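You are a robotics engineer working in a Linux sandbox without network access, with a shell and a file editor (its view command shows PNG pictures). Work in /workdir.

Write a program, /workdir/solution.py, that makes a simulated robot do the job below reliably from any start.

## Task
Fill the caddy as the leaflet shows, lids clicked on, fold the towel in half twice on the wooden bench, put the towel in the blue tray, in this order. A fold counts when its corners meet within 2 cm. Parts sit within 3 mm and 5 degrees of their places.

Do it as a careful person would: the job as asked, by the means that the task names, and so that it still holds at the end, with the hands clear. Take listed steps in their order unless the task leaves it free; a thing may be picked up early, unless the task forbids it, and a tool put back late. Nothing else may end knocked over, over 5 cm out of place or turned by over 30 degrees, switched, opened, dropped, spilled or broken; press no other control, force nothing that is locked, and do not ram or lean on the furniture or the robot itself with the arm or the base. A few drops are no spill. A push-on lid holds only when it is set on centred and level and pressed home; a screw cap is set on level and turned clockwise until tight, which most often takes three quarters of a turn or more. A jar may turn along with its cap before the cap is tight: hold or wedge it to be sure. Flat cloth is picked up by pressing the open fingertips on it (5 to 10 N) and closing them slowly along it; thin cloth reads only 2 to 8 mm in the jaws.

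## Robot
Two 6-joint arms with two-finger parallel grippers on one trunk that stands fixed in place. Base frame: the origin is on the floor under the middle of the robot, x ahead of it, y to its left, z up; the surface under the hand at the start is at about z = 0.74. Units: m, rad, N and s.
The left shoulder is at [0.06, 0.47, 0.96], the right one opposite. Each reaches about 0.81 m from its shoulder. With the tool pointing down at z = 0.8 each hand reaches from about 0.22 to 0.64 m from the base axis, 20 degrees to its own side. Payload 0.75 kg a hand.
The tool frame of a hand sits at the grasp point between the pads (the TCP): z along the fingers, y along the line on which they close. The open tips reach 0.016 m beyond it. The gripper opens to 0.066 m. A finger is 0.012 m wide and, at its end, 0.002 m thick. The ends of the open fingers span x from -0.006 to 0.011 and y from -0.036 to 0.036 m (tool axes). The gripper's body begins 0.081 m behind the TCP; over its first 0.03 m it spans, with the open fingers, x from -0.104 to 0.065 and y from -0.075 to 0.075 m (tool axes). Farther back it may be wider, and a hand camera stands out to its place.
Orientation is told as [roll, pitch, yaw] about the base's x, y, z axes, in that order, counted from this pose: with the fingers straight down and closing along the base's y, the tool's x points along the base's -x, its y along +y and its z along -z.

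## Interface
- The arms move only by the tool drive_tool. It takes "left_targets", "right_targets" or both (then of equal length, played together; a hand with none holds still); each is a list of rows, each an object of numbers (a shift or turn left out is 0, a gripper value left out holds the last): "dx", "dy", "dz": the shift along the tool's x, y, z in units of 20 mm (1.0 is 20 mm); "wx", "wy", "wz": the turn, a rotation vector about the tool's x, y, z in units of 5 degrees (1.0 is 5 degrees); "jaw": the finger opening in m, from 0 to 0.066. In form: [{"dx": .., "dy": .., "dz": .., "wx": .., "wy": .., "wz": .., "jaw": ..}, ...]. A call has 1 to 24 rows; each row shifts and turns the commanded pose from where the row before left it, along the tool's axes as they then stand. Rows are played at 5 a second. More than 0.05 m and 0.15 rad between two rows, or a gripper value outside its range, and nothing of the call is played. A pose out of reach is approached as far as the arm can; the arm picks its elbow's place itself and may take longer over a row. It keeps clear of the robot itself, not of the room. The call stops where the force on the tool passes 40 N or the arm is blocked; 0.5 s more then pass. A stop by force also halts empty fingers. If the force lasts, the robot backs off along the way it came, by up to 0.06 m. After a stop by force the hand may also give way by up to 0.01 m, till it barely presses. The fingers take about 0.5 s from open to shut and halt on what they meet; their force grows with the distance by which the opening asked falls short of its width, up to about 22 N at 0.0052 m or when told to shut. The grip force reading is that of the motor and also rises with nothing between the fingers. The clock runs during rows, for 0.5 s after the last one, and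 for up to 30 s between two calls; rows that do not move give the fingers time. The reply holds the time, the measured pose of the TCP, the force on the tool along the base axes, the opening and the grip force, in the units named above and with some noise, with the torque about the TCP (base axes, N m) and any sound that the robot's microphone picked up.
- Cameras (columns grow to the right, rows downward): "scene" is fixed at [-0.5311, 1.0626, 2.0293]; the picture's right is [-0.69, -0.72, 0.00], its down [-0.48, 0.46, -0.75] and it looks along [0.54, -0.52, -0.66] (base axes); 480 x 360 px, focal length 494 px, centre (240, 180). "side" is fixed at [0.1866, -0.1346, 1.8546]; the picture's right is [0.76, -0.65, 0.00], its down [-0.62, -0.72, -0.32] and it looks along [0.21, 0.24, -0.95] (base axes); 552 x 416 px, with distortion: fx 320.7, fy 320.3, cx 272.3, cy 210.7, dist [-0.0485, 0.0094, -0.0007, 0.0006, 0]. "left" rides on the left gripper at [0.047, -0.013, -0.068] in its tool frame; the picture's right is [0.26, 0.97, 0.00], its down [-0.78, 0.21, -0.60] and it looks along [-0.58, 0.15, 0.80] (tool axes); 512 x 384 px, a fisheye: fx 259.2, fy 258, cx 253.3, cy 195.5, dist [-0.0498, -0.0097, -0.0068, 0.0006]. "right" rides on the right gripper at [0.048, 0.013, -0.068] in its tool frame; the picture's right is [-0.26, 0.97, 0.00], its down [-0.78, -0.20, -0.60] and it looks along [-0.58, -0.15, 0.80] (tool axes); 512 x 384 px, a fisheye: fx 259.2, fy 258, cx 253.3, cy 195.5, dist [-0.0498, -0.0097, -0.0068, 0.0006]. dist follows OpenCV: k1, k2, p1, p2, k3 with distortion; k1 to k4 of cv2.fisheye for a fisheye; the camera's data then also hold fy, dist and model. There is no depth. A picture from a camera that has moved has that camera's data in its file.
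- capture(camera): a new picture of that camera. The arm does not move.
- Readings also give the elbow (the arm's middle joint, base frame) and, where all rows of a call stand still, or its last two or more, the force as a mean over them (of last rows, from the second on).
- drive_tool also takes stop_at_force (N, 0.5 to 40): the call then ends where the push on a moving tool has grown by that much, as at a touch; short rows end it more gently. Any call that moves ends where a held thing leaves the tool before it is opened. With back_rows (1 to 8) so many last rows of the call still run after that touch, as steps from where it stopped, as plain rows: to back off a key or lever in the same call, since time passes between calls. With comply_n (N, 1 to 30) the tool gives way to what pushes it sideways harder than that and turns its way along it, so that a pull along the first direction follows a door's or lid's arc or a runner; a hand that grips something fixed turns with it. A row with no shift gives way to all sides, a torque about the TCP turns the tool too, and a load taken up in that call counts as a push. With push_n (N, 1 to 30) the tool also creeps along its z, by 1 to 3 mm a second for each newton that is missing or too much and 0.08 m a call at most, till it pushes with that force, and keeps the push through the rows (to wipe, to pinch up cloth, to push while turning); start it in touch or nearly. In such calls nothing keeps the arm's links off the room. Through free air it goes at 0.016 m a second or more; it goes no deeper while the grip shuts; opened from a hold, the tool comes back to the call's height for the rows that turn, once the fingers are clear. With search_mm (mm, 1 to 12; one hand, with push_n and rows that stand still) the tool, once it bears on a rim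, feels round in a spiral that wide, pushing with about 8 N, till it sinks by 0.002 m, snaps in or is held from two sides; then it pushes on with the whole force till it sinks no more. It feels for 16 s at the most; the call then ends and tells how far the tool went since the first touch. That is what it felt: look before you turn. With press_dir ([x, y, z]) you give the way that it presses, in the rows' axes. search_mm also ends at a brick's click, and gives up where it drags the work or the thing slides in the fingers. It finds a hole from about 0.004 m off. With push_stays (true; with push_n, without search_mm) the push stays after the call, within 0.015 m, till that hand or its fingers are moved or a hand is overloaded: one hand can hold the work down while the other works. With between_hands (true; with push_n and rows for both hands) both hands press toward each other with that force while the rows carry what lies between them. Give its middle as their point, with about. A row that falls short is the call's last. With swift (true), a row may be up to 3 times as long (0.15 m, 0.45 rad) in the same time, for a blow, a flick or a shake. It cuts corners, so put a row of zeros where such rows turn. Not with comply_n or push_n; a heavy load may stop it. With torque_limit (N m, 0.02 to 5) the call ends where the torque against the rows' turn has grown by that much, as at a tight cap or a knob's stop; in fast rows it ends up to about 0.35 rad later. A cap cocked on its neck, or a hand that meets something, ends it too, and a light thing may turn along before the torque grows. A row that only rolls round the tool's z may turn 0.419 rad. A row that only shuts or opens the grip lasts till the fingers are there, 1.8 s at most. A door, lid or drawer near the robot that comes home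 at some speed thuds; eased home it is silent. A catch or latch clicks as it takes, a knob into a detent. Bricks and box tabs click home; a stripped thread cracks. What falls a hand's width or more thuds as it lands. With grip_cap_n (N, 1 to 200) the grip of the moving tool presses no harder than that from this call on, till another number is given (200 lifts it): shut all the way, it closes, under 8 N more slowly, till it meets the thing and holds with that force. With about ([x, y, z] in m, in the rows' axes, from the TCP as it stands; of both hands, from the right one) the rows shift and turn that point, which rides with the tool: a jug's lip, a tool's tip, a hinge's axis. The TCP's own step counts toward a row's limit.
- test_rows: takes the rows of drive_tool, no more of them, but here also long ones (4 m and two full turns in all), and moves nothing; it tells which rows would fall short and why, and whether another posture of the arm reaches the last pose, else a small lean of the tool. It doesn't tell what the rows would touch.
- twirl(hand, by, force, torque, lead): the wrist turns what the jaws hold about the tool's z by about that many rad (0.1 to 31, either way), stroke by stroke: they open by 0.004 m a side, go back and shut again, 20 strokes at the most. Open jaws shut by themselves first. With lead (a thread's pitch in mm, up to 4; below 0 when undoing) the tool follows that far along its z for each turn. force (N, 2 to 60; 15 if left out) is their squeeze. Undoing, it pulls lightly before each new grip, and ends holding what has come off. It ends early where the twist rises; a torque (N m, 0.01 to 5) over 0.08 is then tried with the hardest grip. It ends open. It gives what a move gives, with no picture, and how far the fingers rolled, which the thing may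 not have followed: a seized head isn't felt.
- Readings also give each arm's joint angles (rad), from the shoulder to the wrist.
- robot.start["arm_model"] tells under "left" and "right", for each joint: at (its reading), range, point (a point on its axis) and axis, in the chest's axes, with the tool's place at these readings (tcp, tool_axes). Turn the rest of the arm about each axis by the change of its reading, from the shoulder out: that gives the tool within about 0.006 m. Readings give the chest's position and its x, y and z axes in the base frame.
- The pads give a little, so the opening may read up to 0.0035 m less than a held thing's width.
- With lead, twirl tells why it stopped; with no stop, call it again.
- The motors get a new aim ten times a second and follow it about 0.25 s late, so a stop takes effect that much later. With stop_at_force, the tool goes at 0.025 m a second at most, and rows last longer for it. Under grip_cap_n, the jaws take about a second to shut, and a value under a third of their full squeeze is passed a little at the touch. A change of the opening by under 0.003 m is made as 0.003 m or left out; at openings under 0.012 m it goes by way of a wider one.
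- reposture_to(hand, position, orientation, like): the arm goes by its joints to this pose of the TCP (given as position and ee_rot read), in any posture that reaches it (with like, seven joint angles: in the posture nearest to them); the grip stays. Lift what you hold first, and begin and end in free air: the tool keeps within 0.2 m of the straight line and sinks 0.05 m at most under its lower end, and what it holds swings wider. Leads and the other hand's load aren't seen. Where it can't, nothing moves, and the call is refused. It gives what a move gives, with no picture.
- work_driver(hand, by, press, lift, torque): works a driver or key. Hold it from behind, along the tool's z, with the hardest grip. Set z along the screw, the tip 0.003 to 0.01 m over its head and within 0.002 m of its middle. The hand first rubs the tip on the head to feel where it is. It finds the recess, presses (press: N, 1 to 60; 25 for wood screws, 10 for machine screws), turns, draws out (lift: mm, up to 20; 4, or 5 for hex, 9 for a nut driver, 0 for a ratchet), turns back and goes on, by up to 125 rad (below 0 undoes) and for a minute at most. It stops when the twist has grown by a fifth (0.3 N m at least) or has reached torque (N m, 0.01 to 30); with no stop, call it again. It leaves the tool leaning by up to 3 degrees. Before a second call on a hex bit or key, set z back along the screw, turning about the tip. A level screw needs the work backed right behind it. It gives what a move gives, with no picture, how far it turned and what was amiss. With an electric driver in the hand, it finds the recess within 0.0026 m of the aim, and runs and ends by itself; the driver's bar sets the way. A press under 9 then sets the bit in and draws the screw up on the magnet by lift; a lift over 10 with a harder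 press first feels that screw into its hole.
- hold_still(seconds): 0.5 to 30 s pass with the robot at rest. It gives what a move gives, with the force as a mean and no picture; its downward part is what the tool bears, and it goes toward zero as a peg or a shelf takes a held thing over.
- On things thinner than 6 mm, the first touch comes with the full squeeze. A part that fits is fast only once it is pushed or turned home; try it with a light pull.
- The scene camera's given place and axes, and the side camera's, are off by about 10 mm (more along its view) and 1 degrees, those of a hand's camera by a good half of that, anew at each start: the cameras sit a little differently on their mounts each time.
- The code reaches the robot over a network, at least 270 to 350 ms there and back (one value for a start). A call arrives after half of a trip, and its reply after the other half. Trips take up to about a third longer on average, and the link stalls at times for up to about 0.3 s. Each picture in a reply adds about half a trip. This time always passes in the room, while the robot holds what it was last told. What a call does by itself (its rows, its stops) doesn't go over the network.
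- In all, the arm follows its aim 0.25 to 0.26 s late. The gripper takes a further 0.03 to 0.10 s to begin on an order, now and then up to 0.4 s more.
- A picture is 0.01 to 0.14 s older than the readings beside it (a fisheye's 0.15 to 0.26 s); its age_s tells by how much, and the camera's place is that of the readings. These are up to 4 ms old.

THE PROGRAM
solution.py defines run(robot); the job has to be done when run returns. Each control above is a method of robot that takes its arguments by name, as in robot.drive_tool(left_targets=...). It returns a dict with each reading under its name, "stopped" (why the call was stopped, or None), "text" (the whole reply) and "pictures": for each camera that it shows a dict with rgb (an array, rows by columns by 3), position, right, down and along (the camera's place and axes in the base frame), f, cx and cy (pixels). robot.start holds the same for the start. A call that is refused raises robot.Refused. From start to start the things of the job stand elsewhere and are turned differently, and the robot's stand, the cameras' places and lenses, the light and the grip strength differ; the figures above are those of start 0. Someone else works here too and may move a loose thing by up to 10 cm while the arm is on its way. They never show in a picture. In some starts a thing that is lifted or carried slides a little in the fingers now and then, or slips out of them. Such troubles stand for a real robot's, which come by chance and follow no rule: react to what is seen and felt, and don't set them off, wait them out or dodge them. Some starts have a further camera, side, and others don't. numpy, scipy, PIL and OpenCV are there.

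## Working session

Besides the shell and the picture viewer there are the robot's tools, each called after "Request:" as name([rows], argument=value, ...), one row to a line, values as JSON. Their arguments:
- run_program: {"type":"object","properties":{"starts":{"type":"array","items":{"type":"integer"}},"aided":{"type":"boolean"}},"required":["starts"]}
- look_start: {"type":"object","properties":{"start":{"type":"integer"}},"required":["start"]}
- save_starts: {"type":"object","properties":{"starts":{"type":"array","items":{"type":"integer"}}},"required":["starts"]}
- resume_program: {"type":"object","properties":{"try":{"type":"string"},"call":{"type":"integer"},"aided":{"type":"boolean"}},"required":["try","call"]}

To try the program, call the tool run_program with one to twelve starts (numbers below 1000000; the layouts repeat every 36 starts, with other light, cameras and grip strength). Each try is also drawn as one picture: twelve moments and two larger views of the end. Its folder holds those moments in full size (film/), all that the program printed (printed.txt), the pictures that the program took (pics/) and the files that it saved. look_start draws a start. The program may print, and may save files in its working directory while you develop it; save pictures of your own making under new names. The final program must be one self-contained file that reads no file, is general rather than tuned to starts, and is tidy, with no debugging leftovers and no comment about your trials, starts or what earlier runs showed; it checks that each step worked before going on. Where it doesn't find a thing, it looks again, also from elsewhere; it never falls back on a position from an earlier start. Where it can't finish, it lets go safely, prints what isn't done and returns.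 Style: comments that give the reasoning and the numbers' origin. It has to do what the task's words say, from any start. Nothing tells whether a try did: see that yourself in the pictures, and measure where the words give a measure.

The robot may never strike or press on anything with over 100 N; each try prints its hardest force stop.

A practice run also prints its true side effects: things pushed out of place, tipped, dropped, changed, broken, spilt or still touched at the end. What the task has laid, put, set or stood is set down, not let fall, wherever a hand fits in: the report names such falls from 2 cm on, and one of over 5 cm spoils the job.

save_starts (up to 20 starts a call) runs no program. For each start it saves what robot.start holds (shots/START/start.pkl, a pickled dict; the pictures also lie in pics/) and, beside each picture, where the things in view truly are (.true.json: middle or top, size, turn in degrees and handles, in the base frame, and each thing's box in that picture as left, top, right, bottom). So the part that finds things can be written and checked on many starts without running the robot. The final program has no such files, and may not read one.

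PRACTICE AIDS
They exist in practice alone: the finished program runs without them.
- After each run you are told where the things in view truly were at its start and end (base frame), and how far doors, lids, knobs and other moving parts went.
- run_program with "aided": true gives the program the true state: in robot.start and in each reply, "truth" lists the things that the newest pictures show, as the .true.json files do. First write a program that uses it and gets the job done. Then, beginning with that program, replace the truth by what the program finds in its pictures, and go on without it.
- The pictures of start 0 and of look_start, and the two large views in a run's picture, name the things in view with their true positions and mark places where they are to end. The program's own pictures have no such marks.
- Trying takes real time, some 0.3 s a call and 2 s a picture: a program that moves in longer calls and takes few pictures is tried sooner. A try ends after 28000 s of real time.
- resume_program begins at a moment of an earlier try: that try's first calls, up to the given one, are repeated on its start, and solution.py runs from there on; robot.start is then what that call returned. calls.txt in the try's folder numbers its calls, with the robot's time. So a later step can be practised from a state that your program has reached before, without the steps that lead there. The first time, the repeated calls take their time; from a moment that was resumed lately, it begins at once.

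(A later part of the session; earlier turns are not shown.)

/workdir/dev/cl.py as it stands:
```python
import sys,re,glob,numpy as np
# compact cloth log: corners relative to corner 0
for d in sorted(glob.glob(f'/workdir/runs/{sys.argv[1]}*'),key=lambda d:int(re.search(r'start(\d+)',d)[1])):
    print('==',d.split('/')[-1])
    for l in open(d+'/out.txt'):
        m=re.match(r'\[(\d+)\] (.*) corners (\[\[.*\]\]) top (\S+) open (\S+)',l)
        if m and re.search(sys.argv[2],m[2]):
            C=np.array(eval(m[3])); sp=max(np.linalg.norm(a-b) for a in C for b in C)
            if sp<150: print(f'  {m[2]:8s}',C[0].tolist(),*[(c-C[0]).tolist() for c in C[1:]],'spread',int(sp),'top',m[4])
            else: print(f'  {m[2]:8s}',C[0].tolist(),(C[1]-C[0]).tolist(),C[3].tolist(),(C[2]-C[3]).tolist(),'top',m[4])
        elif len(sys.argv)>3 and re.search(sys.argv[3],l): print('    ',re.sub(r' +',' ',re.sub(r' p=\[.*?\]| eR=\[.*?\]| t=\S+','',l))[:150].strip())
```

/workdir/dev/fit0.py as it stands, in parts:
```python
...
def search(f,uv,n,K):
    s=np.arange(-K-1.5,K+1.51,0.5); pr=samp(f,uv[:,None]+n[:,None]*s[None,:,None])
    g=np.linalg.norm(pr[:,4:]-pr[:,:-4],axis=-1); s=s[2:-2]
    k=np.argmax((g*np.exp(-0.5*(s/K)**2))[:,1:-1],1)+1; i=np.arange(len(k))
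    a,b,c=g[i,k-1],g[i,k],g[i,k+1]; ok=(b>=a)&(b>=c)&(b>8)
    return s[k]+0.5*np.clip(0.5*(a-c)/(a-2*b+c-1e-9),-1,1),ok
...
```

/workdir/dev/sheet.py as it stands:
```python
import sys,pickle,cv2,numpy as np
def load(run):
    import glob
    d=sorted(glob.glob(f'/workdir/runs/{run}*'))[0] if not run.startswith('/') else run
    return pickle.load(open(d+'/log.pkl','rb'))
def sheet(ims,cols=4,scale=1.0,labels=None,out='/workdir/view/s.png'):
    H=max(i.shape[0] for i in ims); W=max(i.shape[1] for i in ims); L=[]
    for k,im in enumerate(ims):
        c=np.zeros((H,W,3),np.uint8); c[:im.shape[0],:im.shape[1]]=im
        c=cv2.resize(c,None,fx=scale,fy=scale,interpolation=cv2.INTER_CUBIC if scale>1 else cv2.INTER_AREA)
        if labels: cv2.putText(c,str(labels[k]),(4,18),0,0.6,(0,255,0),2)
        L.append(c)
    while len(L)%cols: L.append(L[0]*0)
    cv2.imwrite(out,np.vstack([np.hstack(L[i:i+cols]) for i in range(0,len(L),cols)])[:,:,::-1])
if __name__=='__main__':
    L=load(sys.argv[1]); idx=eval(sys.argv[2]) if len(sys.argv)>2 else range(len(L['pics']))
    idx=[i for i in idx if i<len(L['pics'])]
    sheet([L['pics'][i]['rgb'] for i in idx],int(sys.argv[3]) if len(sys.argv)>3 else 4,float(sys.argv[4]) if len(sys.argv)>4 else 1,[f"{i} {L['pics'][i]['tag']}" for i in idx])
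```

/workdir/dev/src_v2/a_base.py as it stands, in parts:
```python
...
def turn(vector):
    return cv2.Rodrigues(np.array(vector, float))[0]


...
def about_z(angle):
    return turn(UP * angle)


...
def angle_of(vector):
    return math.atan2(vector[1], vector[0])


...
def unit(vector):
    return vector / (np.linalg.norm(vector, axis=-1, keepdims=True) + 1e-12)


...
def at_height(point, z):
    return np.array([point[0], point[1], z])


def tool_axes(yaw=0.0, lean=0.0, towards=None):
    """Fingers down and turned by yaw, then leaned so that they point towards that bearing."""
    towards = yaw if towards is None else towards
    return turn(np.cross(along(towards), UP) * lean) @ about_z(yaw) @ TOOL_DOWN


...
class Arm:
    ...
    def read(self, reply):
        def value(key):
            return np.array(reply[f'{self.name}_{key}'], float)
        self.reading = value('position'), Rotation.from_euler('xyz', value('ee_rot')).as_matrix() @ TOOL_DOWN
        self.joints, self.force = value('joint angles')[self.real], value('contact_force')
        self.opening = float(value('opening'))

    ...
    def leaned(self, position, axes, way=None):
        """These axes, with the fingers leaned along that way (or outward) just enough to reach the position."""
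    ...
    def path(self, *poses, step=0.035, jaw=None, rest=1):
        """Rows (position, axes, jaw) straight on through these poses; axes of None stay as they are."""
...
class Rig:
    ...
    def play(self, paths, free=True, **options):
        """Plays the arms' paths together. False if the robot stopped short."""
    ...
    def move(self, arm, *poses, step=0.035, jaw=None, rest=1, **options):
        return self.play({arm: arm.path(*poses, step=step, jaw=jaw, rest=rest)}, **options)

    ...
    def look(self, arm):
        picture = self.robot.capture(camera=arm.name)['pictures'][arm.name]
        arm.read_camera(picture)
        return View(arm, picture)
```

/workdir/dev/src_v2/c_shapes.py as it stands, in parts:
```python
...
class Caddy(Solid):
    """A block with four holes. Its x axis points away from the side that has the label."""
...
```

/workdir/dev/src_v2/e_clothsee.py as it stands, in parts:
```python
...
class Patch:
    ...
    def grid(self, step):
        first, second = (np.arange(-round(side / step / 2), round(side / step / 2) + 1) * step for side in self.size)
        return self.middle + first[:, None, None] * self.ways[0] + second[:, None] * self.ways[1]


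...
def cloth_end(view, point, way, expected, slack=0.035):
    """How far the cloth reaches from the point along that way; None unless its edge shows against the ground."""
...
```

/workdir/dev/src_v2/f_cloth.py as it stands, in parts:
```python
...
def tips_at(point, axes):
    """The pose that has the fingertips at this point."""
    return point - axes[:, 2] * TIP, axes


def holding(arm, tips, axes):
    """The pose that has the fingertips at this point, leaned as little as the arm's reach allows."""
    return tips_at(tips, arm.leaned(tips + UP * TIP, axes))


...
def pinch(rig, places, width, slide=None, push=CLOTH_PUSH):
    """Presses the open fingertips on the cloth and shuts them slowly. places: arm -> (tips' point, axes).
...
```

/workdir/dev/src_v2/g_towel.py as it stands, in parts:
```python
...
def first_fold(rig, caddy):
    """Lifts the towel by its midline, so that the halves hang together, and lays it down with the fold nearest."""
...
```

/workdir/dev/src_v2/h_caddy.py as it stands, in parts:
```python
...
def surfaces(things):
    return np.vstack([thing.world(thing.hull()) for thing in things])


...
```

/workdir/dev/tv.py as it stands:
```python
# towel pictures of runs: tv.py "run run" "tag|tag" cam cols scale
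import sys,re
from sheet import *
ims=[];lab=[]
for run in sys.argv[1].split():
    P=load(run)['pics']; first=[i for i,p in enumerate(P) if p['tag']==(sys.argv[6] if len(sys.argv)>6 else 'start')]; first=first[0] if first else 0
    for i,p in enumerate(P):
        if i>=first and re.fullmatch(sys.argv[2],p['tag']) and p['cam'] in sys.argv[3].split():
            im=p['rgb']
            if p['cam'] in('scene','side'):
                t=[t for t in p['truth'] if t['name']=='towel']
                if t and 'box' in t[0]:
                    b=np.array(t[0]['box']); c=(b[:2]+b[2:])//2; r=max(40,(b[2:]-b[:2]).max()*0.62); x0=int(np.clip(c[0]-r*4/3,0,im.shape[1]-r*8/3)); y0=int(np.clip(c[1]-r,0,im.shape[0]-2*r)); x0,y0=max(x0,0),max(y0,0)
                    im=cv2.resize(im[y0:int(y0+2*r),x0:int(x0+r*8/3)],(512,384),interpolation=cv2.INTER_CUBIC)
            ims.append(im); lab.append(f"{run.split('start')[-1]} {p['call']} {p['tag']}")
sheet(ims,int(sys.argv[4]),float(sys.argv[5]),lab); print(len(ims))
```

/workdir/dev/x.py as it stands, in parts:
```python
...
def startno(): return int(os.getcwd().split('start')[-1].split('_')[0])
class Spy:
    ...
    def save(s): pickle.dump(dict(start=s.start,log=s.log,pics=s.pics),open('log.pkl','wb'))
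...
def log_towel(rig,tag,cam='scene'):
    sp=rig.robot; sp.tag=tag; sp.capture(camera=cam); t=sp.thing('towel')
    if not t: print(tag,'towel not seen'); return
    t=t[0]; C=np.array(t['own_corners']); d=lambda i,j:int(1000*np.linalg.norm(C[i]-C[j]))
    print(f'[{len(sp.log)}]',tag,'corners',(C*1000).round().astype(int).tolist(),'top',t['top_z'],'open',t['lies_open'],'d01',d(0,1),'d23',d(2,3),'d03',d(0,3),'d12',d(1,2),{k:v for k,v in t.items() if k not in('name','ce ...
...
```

Request:
run_program(starts=[98,99,100,101], aided=true)

```text
start 98: the program ran to its end; ended at 132 s after 76 calls; force stops 0; side effects: none; picture: runs/047_start98/film.png
truly, at the start (base frame, m): topping caddy middle [0.359, 0.385, 0.755], turned -91.0 degrees; syrup bottle middle [0.441, 0.527, 0.799], turned -64.0 degrees; oil bottle middle [0.483, 0.385, 0.799], turned 30.0 degrees; sugar shaker middle [0.732, 0.539, 0.772], turned -57.0 degrees; cocoa shaker middle [0.722, 0.312, 0.772], turned -133.0 degrees; bottle lid middle [0.444, 0.627, 0.757], turned 66.0 degrees; bottle lid middle [0.506, 0.32, 0.757], turned -22.0 degrees; shaker lid middle [0.359, 0.54, 0.747], turned -98.0 degrees; shaker lid middle [0.604, 0.439, 0.747], turned -49.0 degrees; towel middle [0.452, 0.054, 0.741], its own corners [[0.286, -0.179, 0.741], [0.604, -0.183, 0.741], [0.611, 0.279, 0.741], [0.294, 0.282, 0.743]], 100% lying open; wooden bench top [0.56, 0.05, 0.74], turned -90.0 degrees; blue tray top [0.415, -0.315, 0.745], turned -90.0 degrees; blue tray middle [0.415, -0.315, 0.755], turned -90.0 degrees; topping set leaflet middle [0.766, 0.013, 0.873], turned -84.0 degrees
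truly, at the end (base frame, m): topping caddy middle [0.359, 0.385, 0.755], turned -91.0 degrees; syrup bottle middle [0.441, 0.527, 0.799], turned -64.0 degrees; oil bottle middle [0.483, 0.385, 0.799], turned 30.0 degrees; sugar shaker middle [0.732, 0.539, 0.772], turned -57.0 degrees; cocoa shaker middle [0.722, 0.312, 0.772], turned -133.0 degrees; bottle lid middle [0.444, 0.627, 0.757], turned 66.0 degrees; bottle lid middle [0.506, 0.32, 0.757], turned -22.0 degrees; shaker lid middle [0.359, 0.54, 0.747], turned -98.0 degrees; shaker lid middle [0.604, 0.439, 0.747], turned -49.0 degrees; towel middle [0.383, -0.053, 0.746], its own corners [[0.45, 0.057, 0.746], [0.457, 0.056, 0.745], [0.46, 0.055, 0.743], [0.457, 0.051, 0.741]], 26% lying open; wooden bench top [0.56, 0.05, 0.74], turned -90.0 degrees; blue tray top [0.415, -0.315, 0.745], turned -90.0 degrees; topping set leaflet middle [0.766, 0.013, 0.873], turned -84.0 degrees; blue tray middle [0.415, -0.315, 0.755], turned -90.0 degrees

start 99: the program ran to its end; ended at 127 s after 76 calls; force stops 0; side effects: none; picture: runs/047_start99/film.png
truly, at the start (base frame, m): topping caddy middle [0.274, 0.355, 0.755], turned -92.0 degrees; syrup bottle middle [0.675, 0.338, 0.799], turned -69.0 degrees; oil bottle middle [0.294, 0.467, 0.799], turned -145.0 degrees; sugar shaker middle [0.663, 0.257, 0.772], turned -96.0 degrees; cocoa shaker middle [0.612, 0.525, 0.772], turned 117.0 degrees; bottle lid middle [0.546, 0.45, 0.757], turned 2.0 degrees; bottle lid middle [0.732, 0.297, 0.757], turned -1.0 degrees; shaker lid middle [0.398, 0.368, 0.747], turned -124.0 degrees; shaker lid middle [0.56, 0.326, 0.747], turned -148.0 degrees; towel middle [0.455, 0.017,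 0.741], its own corners [[0.285, -0.212, 0.741], [0.601, -0.222, 0.741], [0.617, 0.238, 0.747], [0.302, 0.248, 0.743]], 100% lying open; wooden bench top [0.51, 0.0, 0.74], turned -90.0 degrees; blue tray top [0.365, -0.365, 0.745], turned -90.0 degrees; topping set leaflet middle [0.709, -0.003, 0.873], turned -90.0 degrees
truly, at the end (base frame, m): topping caddy middle [0.274, 0.355, 0.755], turned -92.0 degrees; syrup bottle middle [0.675, 0.338, 0.799], turned -69.0 degrees; oil bottle middle [0.294, 0.467, 0.799], turned -145.0 degrees; sugar shaker middle [0.663, 0.257, 0.772], turned -96.0 degrees; cocoa shaker middle [0.612, 0.525, 0.772], turned 117.0 degrees; bottle lid middle [0.546, 0.45, 0.757], turned 2.0 degrees; bottle lid middle [0.732, 0.297, 0.757], turned -1.0 degrees; shaker lid middle [0.398, 0.368, 0.747], turned -124.0 degrees; shaker lid middle [0.56, 0.326, 0.747], turned -148.0 degrees; towel middle [0.354, -0.088, 0.747], its own corners [[0.38, -0.187, 0.761], [0.426, 0.02, 0.746], [0.443, 0.028, 0.742], [0.436, 0.042, 0.741]], 30% lying open; wooden bench top [0.51, 0.0, 0.74], turned -90.0 degrees; blue tray top [0.365, -0.365, 0.745], turned -90.0 degrees; topping set leaflet middle [0.709, -0.003, 0.873], turned -90.0 degrees; blue tray middle [0.365, -0.365, 0.755], turned -90.0 degrees

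start 100: the program ran to its end; ended at 133 s after 76 calls; force stops 0; side effects: none; picture: runs/047_start100/film.png
truly, at the start (base frame, m): topping caddy middle [0.358, 0.353, 0.755], turned -87.0 degrees; syrup bottle middle [0.467, 0.575, 0.799], turned 156.0 degrees; oil bottle middle [0.572, 0.386, 0.799], turned -76.0 degrees; sugar shaker middle [0.606, 0.456, 0.772], turned -174.0 degrees; cocoa shaker middle [0.64, 0.339, 0.772], turned -35.0 degrees; bottle lid middle [0.622, 0.272, 0.757], turned -58.0 degrees; bottle lid middle [0.477, 0.36, 0.757], turned -65.0 degrees; shaker lid middle [0.778, 0.401, 0.747], turned 96.0 degrees; shaker lid middle [0.518, 0.478, 0.747], turned 2.0 degrees; towel middle [0.463, 0.008, 0.741], its own corners [[0.314, -0.236, 0.741], [0.631, -0.217, 0.741], [0.606, 0.243, 0.741], [0.289, 0.224, 0.743]], 100% lying open; wooden bench top [0.61, 0.0, 0.74], turned -90.0 degrees; blue tray top [0.465, -0.365, 0.745], turned -90.0 degrees
truly, at the end (base frame, m): topping caddy middle [0.358, 0.353, 0.755], turned -87.0 degrees; syrup bottle middle [0.467, 0.575, 0.799], turned 156.0 degrees; oil bottle middle [0.572, 0.386, 0.799], turned -76.0 degrees; sugar shaker middle [0.606, 0.456, 0.772], turned -174.0 degrees; cocoa shaker middle [0.64, 0.339, 0.772], turned -35.0 degrees; bottle lid middle [0.622, 0.272, 0.757], turned -58.0 degrees; bottle lid middle [0.477, 0.36, 0.757], turned -65.0 degrees; shaker lid middle [0.778, 0.401, 0.747], turned 96.0 degrees; shaker lid middle [0.518, 0.478, 0.747], turned 2.0 degrees; towel middle [0.426, -0.094, 0.746], its own corners [[0.458, -0.206, 0.742], [0.471, -0.028, 0.779], [0.506, 0.029, 0.743], [0.499, 0.041, 0.741]], 32% lying open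; wooden bench top [0.61, 0.0, 0.74], turned -90.0 degrees; blue tray top [0.465, -0.365, 0.745], turned -90.0 degrees; topping set leaflet middle [0.806, 0.0, 0.873], turned -81.0 degrees; blue tray middle [0.465, -0.365, 0.755], turned -90.0 degrees

start 101: the program ran to its end; ended at 128 s after 76 calls; force stops 0; side effects: none; picture: runs/047_start101/film.png
truly, at the start (base frame, m): topping caddy middle [0.384, 0.378, 0.755], turned -91.0 degrees; syrup bottle middle [0.748, 0.291, 0.799], turned -55.0 degrees; oil bottle middle [0.543, 0.476, 0.799], turned 102.0 degrees; sugar shaker middle [0.536, 0.375, 0.772], turned 158.0 degrees; cocoa shaker middle [0.495, 0.287, 0.772], turned -67.0 degrees; bottle lid middle [0.601, 0.413, 0.757], turned 83.0 degrees; bottle lid middle [0.63, 0.324, 0.757], turned -117.0 degrees; shaker lid middle [0.429, 0.537, 0.747], turned 168.0 degrees; shaker lid middle [0.702, 0.366, 0.747], turned -146.0 degrees; towel middle [0.531, -0.008, 0.741], its own corners [[0.368, -0.243, 0.741], [0.685, -0.243, 0.741], [0.688, 0.218, 0.741], [0.371, 0.219, 0.743]], 100% lying open; wooden bench top [0.61, 0.0, 0.74], turned -90.0 degrees; blue tray top [0.465, -0.365, 0.745], turned -90.0 degrees
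truly, at the end (base frame, m): topping caddy middle [0.384, 0.378, 0.755], turned -91.0 degrees; syrup bottle middle [0.748, 0.291, 0.799], turned -55.0 degrees; oil bottle middle [0.543, 0.476, 0.799], turned 102.0 degrees; sugar shaker middle [0.536, 0.375, 0.772], turned 158.0 degrees; cocoa shaker middle [0.495, 0.287, 0.772], turned -67.0 degrees; bottle lid middle [0.601, 0.413, 0.757], turned 83.0 degrees; bottle lid middle [0.63, 0.324, 0.757], turned -117.0 degrees; shaker lid middle [0.429, 0.537, 0.747], turned 168.0 degrees; shaker lid middle [0.702, 0.366, 0.747], turned -146.0 degrees; towel middle [0.419, -0.114, 0.747], its own corners [[0.495, -0.016, 0.746], [0.494, 0.007, 0.744], [0.5, -0.01, 0.743], [0.495, -0.013, 0.741]], 26% lying open; wooden bench top [0.61, 0.0, 0.74], turned -90.0 degrees; blue tray top [0.465, -0.365, 0.745], turned -90.0 degrees; topping set leaflet middle [0.809, 0.002, 0.873], turned -97.0 degrees; blue tray middle [0.465, -0.365, 0.755], turned -90.0 degrees
```

```bash
cd /workdir; cat > dev/rl.py <<'EOF'
import sys,re,glob,numpy as np
# c0,c1 (and c2) relative to c3 at tags
for d in sorted(glob.glob(f'/workdir/runs/{sys.argv[1]}*'),key=lambda d:int(re.search(r'start(\d+)',d)[1])):
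    o=d.split('start')[-1]
    for l in open(d+'/out.txt'):
        m=re.match(r'\[(\d+)\] (.*) corners (\[\[.*\]\]) top (\S+)',l)
        if m and re.fullmatch(sys.argv[2],m[2]):
            C=np.array(eval(m[3])); sp=max(np.linalg.norm(a-b) for a in C for b in C); f=lambda v:','.join(map(str,v))
            o+=f' |{m[2]} {f(C[0]-C[3])} {f(C[1]-C[3])}'+(f' {f(C[2]-C[3])} S={sp:.0f} top {float(m[4])*1000-740:.0f}' if m[2] in('fold 2','in tray','fixed') else '')
        elif re.search('VAR|two jaw|four jaw|STOP',l): o+=' '+l.strip()[:44].replace('two jaw ','j')
    print(o)
EOF
python dev/rl.py 047 "r\d|fold 2"; cd dev; python tv.py "047_start98 047_start99 047_start100 047_start101" "r\d" left 6 0.62
```

```text
98 VAR 0.065 j0.0039 |r0 -20,-106,76 -14,-113,82 |r1 -15,-68,12 -7,-73,17 |r2 -2,-36,20 4,-15,30 |r3 -8,-18,22 -1,3,11 |r4 -9,3,5 0,5,4 |r5 -7,6,7 1,5,5 |fold 2 -7,6,5 0,5,4 3,4,2 S=11 top 39
99 VAR 0.085 j0.0087 |r0 -66,-264,26 -56,-126,42 |r1 -55,-236,26 -45,-93,3 |r2 -55,-236,26 -10,-22,8 |r3 -56,-230,20 -10,-22,6 |r4 -56,-229,20 -10,-22,5 |r5 -56,-229,20 -10,-22,5 |fold 2 -56,-229,20 -10,-22,5 7,-14,1 S=237 top 33
100 VAR 0.065 j0.0098 |r0 -44,-253,1 -49,-118,20 |r1 -41,-247,1 -36,-101,4 |r2 -41,-247,2 -34,-94,24 |r3 -41,-247,2 -31,-79,36 |r4 -41,-248,1 -31,-75,39 |r5 -41,-247,2 -28,-69,38 |fold 2 -41,-247,1 -28,-69,38 7,-12,2 S=250 top 39
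101 VAR 0.085 j0.0035 |r0 0,-87,66 2,-83,67 |r1 -2,-63,17 6,-50,20 |r2 -3,-67,7 2,-55,8 |r3 -1,-6,18 -2,11,28 |r4 0,-3,6 -1,20,4 |r5 0,-3,5 -1,19,3 |fold 2 0,-3,5 -1,20,3 5,3,2 S=23 top 52
24
```

View /workdir/view/s.png

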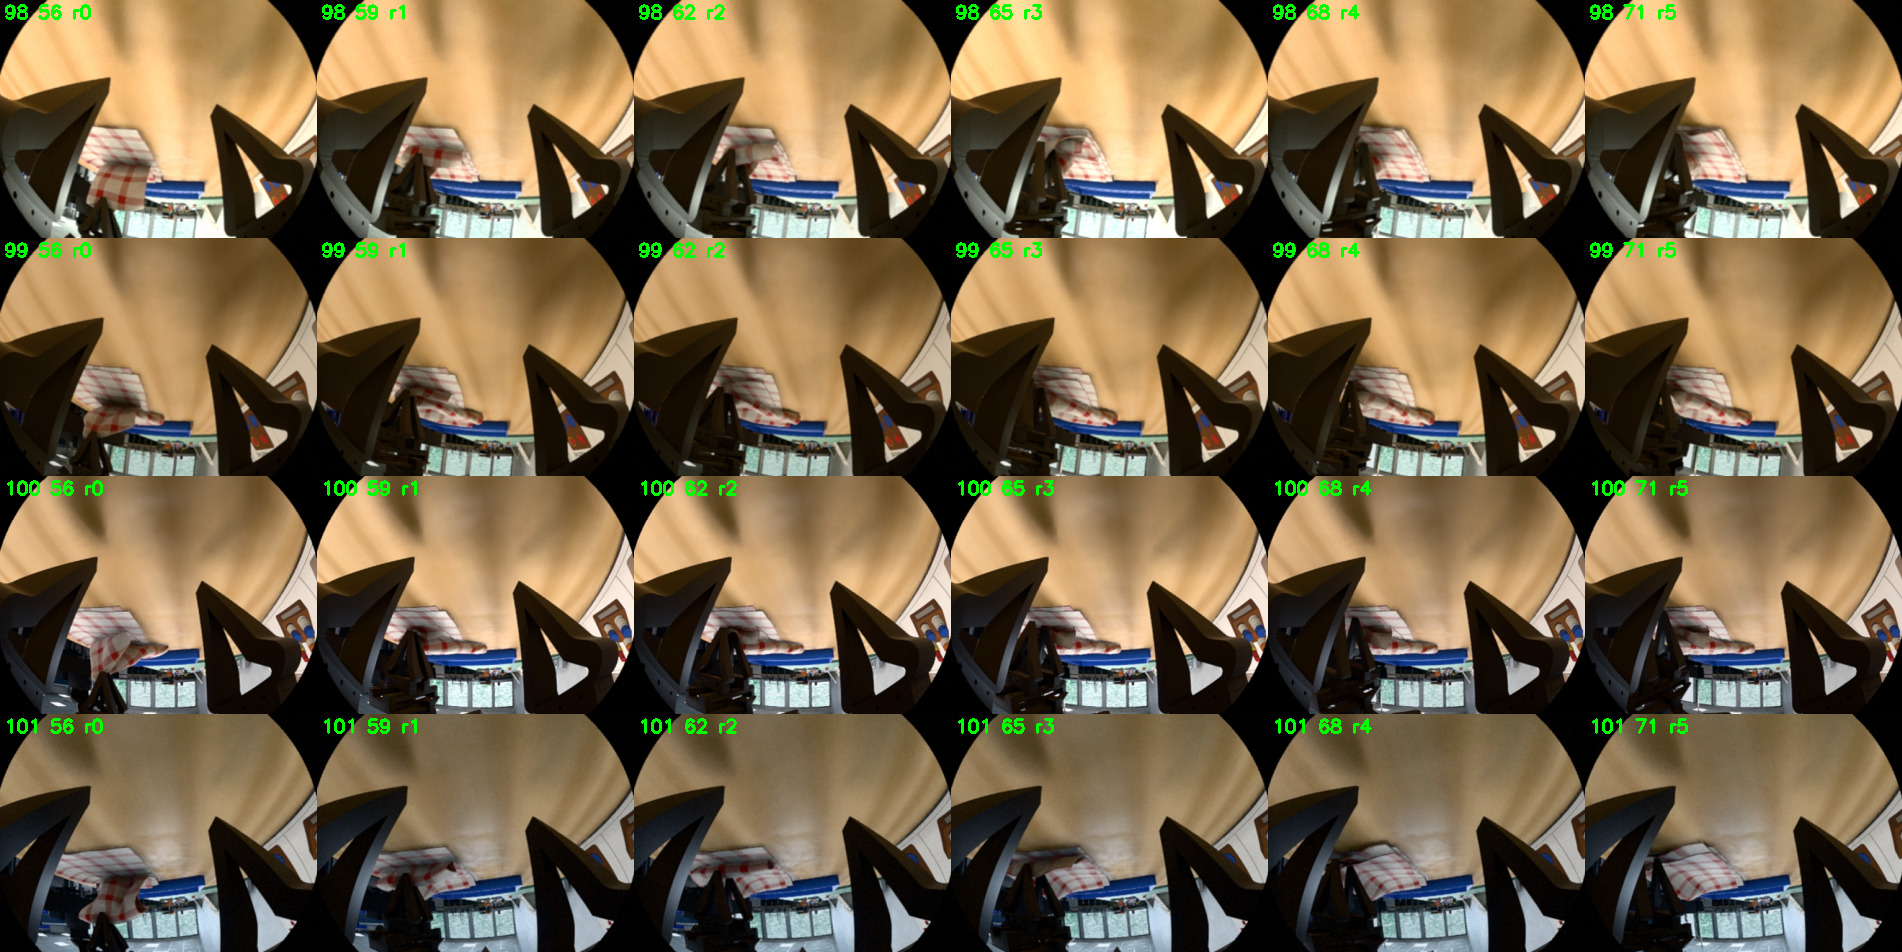

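```bash
cd /workdir; python dev/cl.py 047 "fold 1|held|up" "touch r|shut r|edge|STOP" | cut -c1-170; cd dev; python tv.py "047_start98 047_start99 047_start100 047_start101" "hover|held" right 4 0.8
```

```text
== 047_start98
     [19] touch r e=[-0.5 1.3 1.2] F=[-5.4 -6.4 10.4] jaw=0.04
     [21] shut r e=[-2.1 1.7 0.2] F=[-1.8 -1. 5. ] jaw=0.0026
  fold 1   [441, -188, 741] [9, 3, 0] [463, 271, 741] [2, 5, 1] top 0.756
     edge -0.005499999999999977
     [40] touch r e=[-0.8 -0.2 0.7] F=[-3.4 -2.7 5.6] jaw=0.0546
     [42] shut r e=[ 3. -6.5 0.6] F=[-3.2 -7.2 12.7] jaw=0.0075
  held     [425, -162, 757] [4, -7, 13] [463, 265, 741] [3, 4, 2] top 0.778
  up       [428, -260, 970] [6, -6, 8] [456, 50, 741] [3, 4, 2] top 0.992
== 047_start99
     [19] touch r e=[1.2 0.9 2.1] F=[-1.6 -1.7 9.4] jaw=0.04
     [21] shut r e=[-2.5 1.1 0.3] F=[1. 0.9 4.2] jaw=0.0023
  fold 1   [435, -224, 742] [-18, 6, 1] [445, 236, 741] [1, 4, 1] top 0.767
     edge -0.00849999999999998
     [40] touch r e=[1.5 1.8 1.6] F=[-0.4 -1.7 9.8] jaw=0.0546
     [42] shut r e=[ 3.5 -3.4 0.7] F=[-4.2 -8.6 13.8] jaw=0.0118
  held     [414, -212, 749] [-17, 8, 9] [445, 233, 741] [1, 4, 1] top 0.785
  up       [352, -343, 787] [0, 22, 160] [436, 42, 741] [7, -14, 2] top 0.985
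== 047_start100
     [19] touch r e=[0. 1.3 3. ] F=[-3.8 -2.3 11.4] jaw=0.04
     [21] shut r e=[-3.9 0.6 0.1] F=[2.2 1.1 4.6] jaw=0.0026
  fold 1   [487, -228, 741] [8, 6, 0] [509, 233, 741] [0, 6, 1] top 0.757
     edge -0.005499999999999977
     [40] touch r e=[-1.6 1.5 2.3] F=[-4. -3.1 10.7] jaw=0.0546
     [42] shut r e=[ 0.6 -5.9 0.8] F=[-5.7 -7.4 13.6] jaw=0.0115
  held     [472, -213, 758] [9, 1, 5] [509, 230, 741] [0, 5, 1] top 0.781
  up       [469, -254, 782] [-37, -66, 147] [499, 41, 741] [7, -13, 2] top 0.986
== 047_start101
     [19] touch r e=[-0.2 1.2 1.2] F=[-5.5 -2.9 8. ] jaw=0.04
     [21] shut r e=[-2.2 1. 0.3] F=[-3.2 -2.3 3.7] jaw=0.0026
  fold 1   [499, -231, 741] [6, 5, 0] [494, 229, 741] [4, 6, 1] top 0.757
     edge -0.00949999999999998
     [40] touch r e=[1.3 1. 0.9] F=[-5.5 -3.5 7.2] jaw=0.0551
     [42] shut r e=[ 4.9 -4.4 0.9] F=[-4.4 -7. 12.9] jaw=0.0035
  held     [475, -212, 763] [5, 4, 12] [494, 225, 741] [4, 4, 2] top 0.784
  up       [493, -297, 960] [1, 3, 2] [495, -13, 741] [5, 3, 2] top 0.99
8
```

View /workdir/view/s.png

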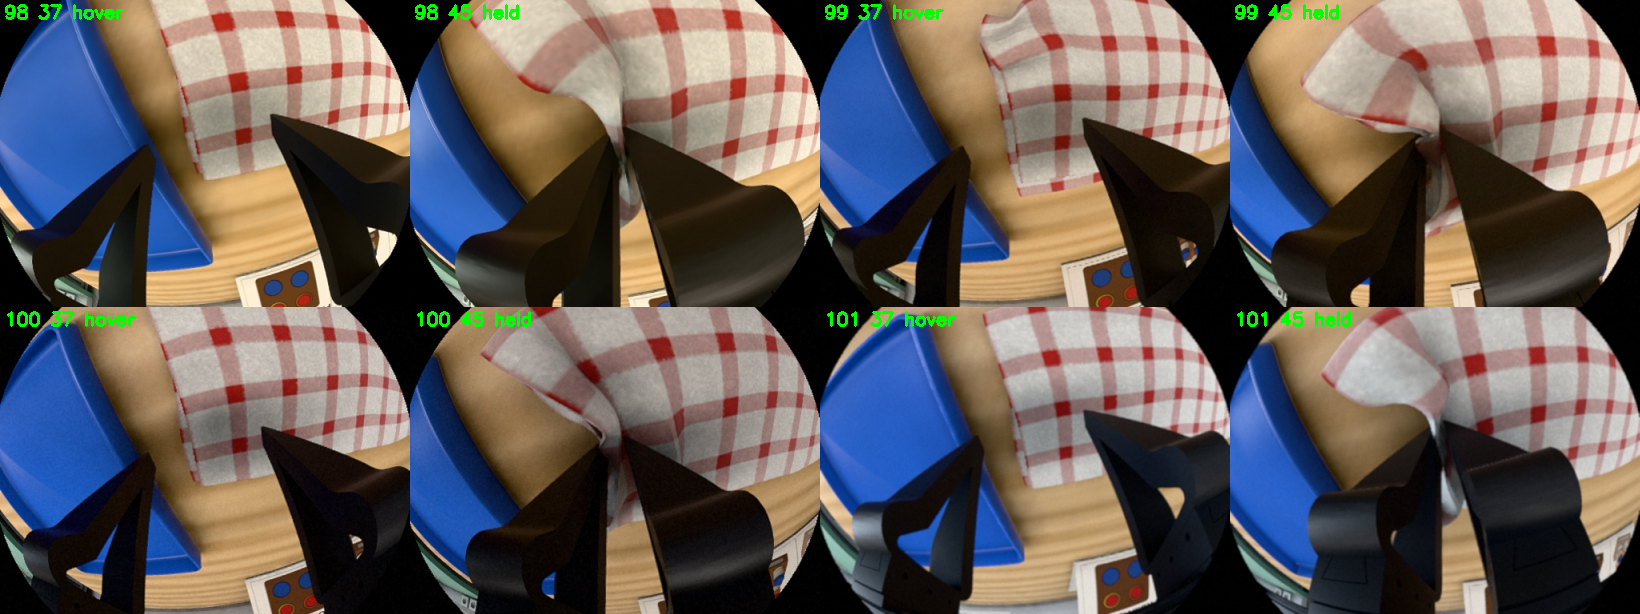

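```bash
cd /workdir; cat > dev/sol_pin.py <<'EOF'
exec(open('/workdir/dev/x.py').read())
def strip_place(towel, tray, caddy):
    right = tray.grid(0.01)[..., 1].max() + TOWEL[1] / 2
    left = surfaces([caddy])[:, 1].min() - TOWEL[1] / 2
    return np.array([0.32, (left+right)/2, BENCH_Z])
def level(rig,arm,point,axes,width,outward):
    hs=[]
    for s in (1,-1):
        ax=turn(np.cross(UP,outward)*(1.5+3*s)*DEG)@axes
        up,low=(tips_at(at_height(point,BENCH_Z+h),ax) for h in (0.014,0.002))
        rig.move(arm,up,step=0.012,jaw=width)
        rig.play({arm:arm.path(low,step=0.004,rest=0)+[(*low,width,5.0)]*2},free=False)
        side=np.sign(arm.axes[:,1]@outward)*s
        hs.append((arm.position+arm.axes@[0,side*width/2,TIP])[2])
        rig.move(arm,up,step=0.012,jaw=width,rest=0)
    return math.asin((hs[1]-hs[0])/width),hs
def test(rig,arm,offset,force,W,inset):
    C=log_towel(rig,'before'); i,j=(0,1) if arm.side<0 else (3,2)
    across=unit((C[3]-C[0])*[1,1,0]); ahead=np.cross(across,UP); outward=across*arm.side; gap=0.004
    point=C[i]-ahead*inset; point[2]=BENCH_Z
    axes=arm.leaned(at_height(point-outward*W,BENCH_Z+TIP),tool_axes(angle_of(ahead)),ahead)
    rig.move(arm,holding(arm,at_height(point-outward*0.03,0.88),axes),tips_at(at_height(point+outward*(gap-W/2),BENCH_Z+0.05),axes),jaw=W,rest=2)
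    end=cloth_end(rig.look(arm),at_height(point,BENCH_Z+0.002),outward,0.0)
    if end is None: print('no end'); return
    mid=point+outward*(end+gap-W/2)
    bal,hs=level(rig,arm,mid,axes,W,outward)
    ax=turn(np.cross(UP,outward)*(bal+offset*DEG))@axes
    pinch(rig,{arm:(mid,ax)},W,-outward,force)
    jaw=arm.opening; H=log_towel(rig,'held'); rig.look(arm)
    held=mid-outward*W/2
    def tips(p,z): return tips_at(at_height(p,z),axes)
    rig.move(arm,tips(held,0.752),step=0.01)
    rig.play({arm:[(*tips(held+outward*w/2,0.752),w) for w in (0.01,0.025,0.04,0.055,0.055)]})
    O=log_towel(rig,'open')
    rig.move(arm,tips(held+outward*0.03,0.84),step=0.015,rest=2)
    A=log_towel(rig,'after'); rig.look(arm)
    f=lambda X:[int(round(v)) for v in ((X[i]-C[i])@-outward*1000,(X[j]-C[j])@-outward*1000)]
    print('RES',arm.name,'off',offset,'F',force,'bal',round(bal/DEG,1),'z',round(hs[0]*1000-740,1),'jaw',round(jaw*1000,1),'shear0',round((C[j]-C[i])@-outward*1000),'held',f(H),'after',f(A))
def run(robot):
    sp=Spy(robot); rig=Rig(sp); n=startno()
    t=[t for t in robot.start['truth'] if 'caddy' in t['name']]
    caddy=Caddy(at_height(t[0]['centre'],.74),about_z((t[0]['yaw']+90)*DEG)) if t else Caddy([0.35,0.4,.74])
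    cells=[(o,f) for f in (8,16) for o in (-2,-0.7,0.6)]
    try:
        strip,tray=first_fold(rig,caddy)
        for k,arm in enumerate((rig.right,rig.left,rig.right,rig.left)):
            test(rig,arm,*cells[(n+[0,3,2,4][k])%6],0.055,0.070)
    finally: sp.save()
EOF
cp dev/sol_pin.py solution.py
```

```text
(no output)
```

Request:
run_program(starts=[102,103,104,105,106,107], aided=true)

```text
start 102: the program ran to its end; ended at 199 s after 124 calls; force stops 0; side effects: none; picture: runs/048_start102/film.png
truly, at the start (base frame, m): topping caddy middle [0.368, 0.389, 0.755], turned -124.0 degrees; syrup bottle middle [0.573, 0.321, 0.799], turned 126.0 degrees; oil bottle middle [0.389, 0.575, 0.799], turned 29.0 degrees; sugar shaker middle [0.623, 0.617, 0.772], turned 21.0 degrees; cocoa shaker middle [0.744, 0.36, 0.772], turned -74.0 degrees; bottle lid middle [0.617, 0.438, 0.757], turned -2.0 degrees; bottle lid middle [0.524, 0.43, 0.757], turned 34.0 degrees; shaker lid middle [0.682, 0.288, 0.747], turned -2.0 degrees; shaker lid middle [0.705, 0.45, 0.747], turned -22.0 degrees; towel middle [0.432, 0.06, 0.741], its own corners [[0.271, -0.176, 0.741], [0.588, -0.174, 0.741], [0.587, 0.287, 0.741], [0.27, 0.286, 0.743]], 100% lying open; wooden bench top [0.56, 0.05, 0.74], turned -90.0 degrees; blue tray top [0.415, -0.315, 0.745], turned -90.0 degrees; blue tray middle [0.415, -0.315, 0.755], turned -90.0 degrees; topping set leaflet middle [0.776, -0.01, 0.873], turned -94.0 degrees
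truly, at the end (base frame, m): topping caddy middle [0.368, 0.389, 0.755], turned -124.0 degrees; syrup bottle middle [0.573, 0.321, 0.799], turned 126.0 degrees; oil bottle middle [0.389, 0.575, 0.799], turned 29.0 degrees; sugar shaker middle [0.623, 0.617, 0.772], turned 21.0 degrees; cocoa shaker middle [0.744, 0.36, 0.772], turned -74.0 degrees; bottle lid middle [0.617, 0.438, 0.757], turned -2.0 degrees; bottle lid middle [0.524, 0.43, 0.757], turned 34.0 degrees; shaker lid middle [0.682, 0.288, 0.747], turned -2.0 degrees; shaker lid middle [0.705, 0.45, 0.747], turned -22.0 degrees; towel middle [0.374, 0.039, 0.744], its own corners [[0.419, -0.197, 0.741], [0.433, -0.196, 0.741], [0.452, 0.262, 0.741], [0.447, 0.255, 0.741]], 49% lying open; wooden bench top [0.56, 0.05, 0.74], turned -90.0 degrees; blue tray top [0.415, -0.315, 0.745], turned -90.0 degrees; blue tray middle [0.415, -0.315, 0.755], turned -90.0 degrees; topping set leaflet middle [0.776, -0.01, 0.873], turned -94.0 degrees

start 103: the program ran to its end; ended at 196 s after 124 calls; force stops 0; side effects: none; picture: runs/048_start103/film.png
truly, at the start (base frame, m): topping caddy middle [0.263, 0.376, 0.755], turned -95.0 degrees; syrup bottle middle [0.584, 0.521, 0.799], turned 75.0 degrees; oil bottle middle [0.377, 0.464, 0.799], turned 179.0 degrees; sugar shaker middle [0.473, 0.466, 0.772], turned 30.0 degrees; cocoa shaker middle [0.564, 0.316, 0.772], turned -162.0 degrees; bottle lid middle [0.586, 0.448, 0.757], turned -111.0 degrees; bottle lid middle [0.298, 0.492, 0.757], turned -167.0 degrees; shaker lid middle [0.439, 0.352, 0.747], turned 37.0 degrees; shaker lid middle [0.449, 0.566, 0.747], turned -106.0 degrees; towel middle [0.389, 0.047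, 0.741], its own corners [[0.224, -0.187, 0.741], [0.542, -0.189, 0.741], [0.547, 0.272, 0.741], [0.23, 0.275, 0.743]], 100% lying open; wooden bench top [0.51, 0.05, 0.74], turned -90.0 degrees; blue tray top [0.365, -0.315, 0.745], turned -90.0 degrees; blue tray middle [0.365, -0.315, 0.755], turned -90.0 degrees; topping set leaflet middle [0.723, 0.117, 0.873], turned -90.0 degrees
truly, at the end (base frame, m): topping caddy middle [0.263, 0.376, 0.755], turned -95.0 degrees; syrup bottle middle [0.584, 0.521, 0.799], turned 75.0 degrees; oil bottle middle [0.377, 0.464, 0.799], turned 179.0 degrees; sugar shaker middle [0.473, 0.466, 0.772], turned 30.0 degrees; cocoa shaker middle [0.564, 0.316, 0.772], turned -162.0 degrees; bottle lid middle [0.586, 0.448, 0.757], turned -111.0 degrees; bottle lid middle [0.298, 0.492, 0.757], turned -167.0 degrees; shaker lid middle [0.439, 0.352, 0.747], turned 37.0 degrees; shaker lid middle [0.449, 0.566, 0.747], turned -106.0 degrees; towel middle [0.377, 0.061, 0.744], its own corners [[0.415, -0.178, 0.741], [0.425, -0.174, 0.741], [0.451, 0.281, 0.741], [0.437, 0.275, 0.741]], 49% lying open; wooden bench top [0.51, 0.05, 0.74], turned -90.0 degrees; blue tray top [0.365, -0.315, 0.745], turned -90.0 degrees; blue tray middle [0.365, -0.315, 0.755], turned -90.0 degrees; topping set leaflet middle [0.723, 0.117, 0.873], turned -90.0 degrees

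start 104: the program ran to its end; ended at 194 s after 124 calls; force stops 0; side effects: none; picture: runs/048_start104/film.png
truly, at the start (base frame, m): topping caddy middle [0.311, 0.373, 0.755], turned -95.0 degrees; syrup bottle middle [0.447, 0.565, 0.799], turned -163.0 degrees; oil bottle middle [0.513, 0.332, 0.799], turned 123.0 degrees; sugar shaker middle [0.476, 0.464, 0.772], turned -64.0 degrees; cocoa shaker middle [0.673, 0.308, 0.772], turned -139.0 degrees; bottle lid middle [0.584, 0.611, 0.757], turned 112.0 degrees; bottle lid middle [0.36, 0.524, 0.757], turned -80.0 degrees; shaker lid middle [0.594, 0.398, 0.747], turned -36.0 degrees; shaker lid middle [0.42, 0.377, 0.747], turned 96.0 degrees; towel middle [0.452, 0.054, 0.741], its own corners [[0.286, -0.179, 0.741], [0.604, -0.183, 0.741], [0.611, 0.279, 0.741], [0.294, 0.282, 0.743]], 100% lying open; wooden bench top [0.56, 0.05, 0.74], turned -90.0 degrees; blue tray top [0.415, -0.315, 0.745], turned -90.0 degrees
truly, at the end (base frame, m): topping caddy middle [0.311, 0.373, 0.755], turned -95.0 degrees; syrup bottle middle [0.447, 0.565, 0.799], turned -163.0 degrees; oil bottle middle [0.513, 0.332, 0.799], turned 123.0 degrees; sugar shaker middle [0.476, 0.464, 0.772], turned -64.0 degrees; cocoa shaker middle [0.673, 0.308, 0.772], turned -139.0 degrees; bottle lid middle [0.584, 0.611, 0.757], turned 112.0 degrees; bottle lid middle [0.36, 0.524, 0.757], turned -80.0 degrees; shaker lid middle [0.594, 0.398, 0.747], turned -36.0 degrees; shaker lid middle [0.42, 0.377, 0.747], turned 96.0 degrees; towel middle [0.377, 0.043, 0.744], its own corners [[0.423, -0.189, 0.741], [0.436, -0.189, 0.741], [0.448, 0.267, 0.742], [0.445, 0.261, 0.741]], 49% lying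 open; wooden bench top [0.56, 0.05, 0.74], turned -90.0 degrees; blue tray top [0.415, -0.317, 0.745], turned -90.0 degrees; blue tray middle [0.415, -0.317, 0.755], turned -90.0 degrees; topping set leaflet middle [0.784, 0.044, 0.873], turned -93.0 degrees

start 105: the program ran to its end; ended at 199 s after 124 calls; force stops 0; side effects: none; picture: runs/048_start105/film.png
truly, at the start (base frame, m): topping caddy middle [0.328, 0.375, 0.755], turned -96.0 degrees; syrup bottle middle [0.746, 0.447, 0.799], turned 85.0 degrees; oil bottle middle [0.448, 0.441, 0.799], turned -83.0 degrees; sugar shaker middle [0.362, 0.579, 0.772], turned -167.0 degrees; cocoa shaker middle [0.586, 0.347, 0.772], turned 28.0 degrees; bottle lid middle [0.609, 0.415, 0.757], turned -77.0 degrees; bottle lid middle [0.523, 0.576, 0.757], turned 178.0 degrees; shaker lid middle [0.46, 0.333, 0.747], turned -105.0 degrees; shaker lid middle [0.594, 0.483, 0.747], turned -65.0 degrees; towel middle [0.411, 0.057, 0.741], its own corners [[0.239, -0.172, 0.741], [0.557, -0.184, 0.741], [0.576, 0.278, 0.741], [0.259, 0.289, 0.743]], 100% lying open; wooden bench top [0.56, 0.05, 0.74], turned -90.0 degrees; blue tray top [0.415, -0.315, 0.745], turned -90.0 degrees; blue tray middle [0.415, -0.315, 0.755], turned -90.0 degrees
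truly, at the end (base frame, m): topping caddy middle [0.328, 0.375, 0.755], turned -96.0 degrees; syrup bottle middle [0.746, 0.447, 0.799], turned 85.0 degrees; oil bottle middle [0.448, 0.441, 0.799], turned -83.0 degrees; sugar shaker middle [0.362, 0.579, 0.772], turned -167.0 degrees; cocoa shaker middle [0.586, 0.347, 0.772], turned 28.0 degrees; bottle lid middle [0.609, 0.415, 0.757], turned -77.0 degrees; bottle lid middle [0.523, 0.576, 0.757], turned 178.0 degrees; shaker lid middle [0.46, 0.333, 0.747], turned -105.0 degrees; shaker lid middle [0.594, 0.483, 0.747], turned -65.0 degrees; towel middle [0.372, 0.048, 0.744], its own corners [[0.426, -0.187, 0.741], [0.438, -0.183, 0.741], [0.432, 0.273, 0.741], [0.441, 0.262, 0.741]], 49% lying open; wooden bench top [0.56, 0.05, 0.74], turned -90.0 degrees; blue tray top [0.415, -0.315, 0.745], turned -90.0 degrees; blue tray middle [0.415, -0.315, 0.755], turned -90.0 degrees; topping set leaflet middle [0.769, 0.012, 0.873], turned -95.0 degrees

start 106: the program ran to its end; ended at 194 s after 124 calls; force stops 0; side effects: none; picture: runs/048_start106/film.png
truly, at the start (base frame, m): topping caddy middle [0.395, 0.346, 0.755], turned 76.0 degrees; syrup bottle middle [0.476, 0.505, 0.799], turned -70.0 degrees; oil bottle middle [0.537, 0.354, 0.799], turned -31.0 degrees; sugar shaker middle [0.375, 0.506, 0.772], turned -129.0 degrees; cocoa shaker middle [0.64, 0.266, 0.772], turned -133.0 degrees; bottle lid middle [0.552, 0.496, 0.757], turned -105.0 degrees; bottle lid middle [0.656, 0.453, 0.757], turned 50.0 degrees; shaker lid middle [0.557, 0.268, 0.747], turned -76.0 degrees; shaker lid middle [0.731, 0.332, 0.747], turned -95.0 degrees; towel middle [0.502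, 0.004, 0.741], its own corners [[0.336, -0.229, 0.741], [0.654, -0.233, 0.741], [0.661, 0.229, 0.741], [0.344, 0.232, 0.743]], 100% lying open; wooden bench top [0.61, 0.0, 0.74], turned -90.0 degrees; blue tray top [0.465, -0.365, 0.745], turned -90.0 degrees; blue tray middle [0.465, -0.365, 0.755], turned -90.0 degrees
truly, at the end (base frame, m): topping caddy middle [0.395, 0.346, 0.755], turned 76.0 degrees; syrup bottle middle [0.476, 0.505, 0.799], turned -70.0 degrees; oil bottle middle [0.537, 0.354, 0.799], turned -31.0 degrees; sugar shaker middle [0.375, 0.506, 0.772], turned -129.0 degrees; cocoa shaker middle [0.64, 0.266, 0.772], turned -133.0 degrees; bottle lid middle [0.552, 0.496, 0.757], turned -105.0 degrees; bottle lid middle [0.656, 0.453, 0.757], turned 50.0 degrees; shaker lid middle [0.557, 0.268, 0.747], turned -76.0 degrees; shaker lid middle [0.731, 0.332, 0.747], turned -95.0 degrees; towel middle [0.374, 0.005, 0.743], its own corners [[0.419, -0.229, 0.741], [0.433, -0.226, 0.741], [0.444, 0.227, 0.741], [0.447, 0.221, 0.741]], 49% lying open; wooden bench top [0.61, 0.0, 0.74], turned -90.0 degrees; blue tray top [0.465, -0.365, 0.745], turned -90.0 degrees; blue tray middle [0.465, -0.365, 0.755], turned -90.0 degrees; topping set leaflet middle [0.788, 0.02, 0.873], turned -89.0 degrees

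start 107: the program ran to its end; ended at 193 s after 124 calls; force stops 0; side effects: none; picture: runs/048_start107/film.png
truly, at the start (base frame, m): topping caddy middle [0.377, 0.371, 0.755], turned -88.0 degrees; syrup bottle middle [0.434, 0.493, 0.799], turned -73.0 degrees; oil bottle middle [0.496, 0.374, 0.799], turned -16.0 degrees; sugar shaker middle [0.621, 0.594, 0.772], turned -16.0 degrees; cocoa shaker middle [0.533, 0.518, 0.772], turned 65.0 degrees; bottle lid middle [0.592, 0.434, 0.757], turned -121.0 degrees; bottle lid middle [0.29, 0.5, 0.757], turned -63.0 degrees; shaker lid middle [0.685, 0.356, 0.747], turned -3.0 degrees; shaker lid middle [0.597, 0.356, 0.747], turned 164.0 degrees; towel middle [0.452, 0.054, 0.741], its own corners [[0.286, -0.179, 0.741], [0.604, -0.183, 0.741], [0.611, 0.279, 0.741], [0.294, 0.282, 0.743]], 100% lying open; wooden bench top [0.56, 0.05, 0.74], turned -90.0 degrees; blue tray top [0.415, -0.315, 0.745], turned -90.0 degrees; blue tray middle [0.415, -0.315, 0.755], turned -90.0 degrees; topping set leaflet middle [0.75, 0.077, 0.873], turned -88.0 degrees
truly, at the end (base frame, m): topping caddy middle [0.377, 0.371, 0.755], turned -88.0 degrees; syrup bottle middle [0.434, 0.493, 0.799], turned -73.0 degrees; oil bottle middle [0.496, 0.374, 0.799], turned -16.0 degrees; sugar shaker middle [0.621, 0.594, 0.772], turned -16.0 degrees; cocoa shaker middle [0.533, 0.518, 0.772], turned 65.0 degrees; bottle lid middle [0.592, 0.434, 0.757], turned -121.0 degrees; bottle lid middle [0.29, 0.5, 0.757], turned -63.0 degrees; shaker lid middle [0.685, 0.356, 0.747], turned -3.0 degrees; shaker lid middle [0.597, 0.356, 0.747], turned 164.0 degrees; towel middle [0.382, 0.055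, 0.744], its own corners [[0.443, -0.161, 0.747], [0.449, -0.17, 0.741], [0.444, 0.279, 0.741], [0.45, 0.27, 0.741]], 48% lying open; wooden bench top [0.56, 0.05, 0.74], turned -90.0 degrees; blue tray top [0.415, -0.315, 0.745], turned -90.0 degrees; blue tray middle [0.415, -0.315, 0.755], turned -90.0 degrees; topping set leaflet middle [0.75, 0.077, 0.873], turned -88.0 degrees
```

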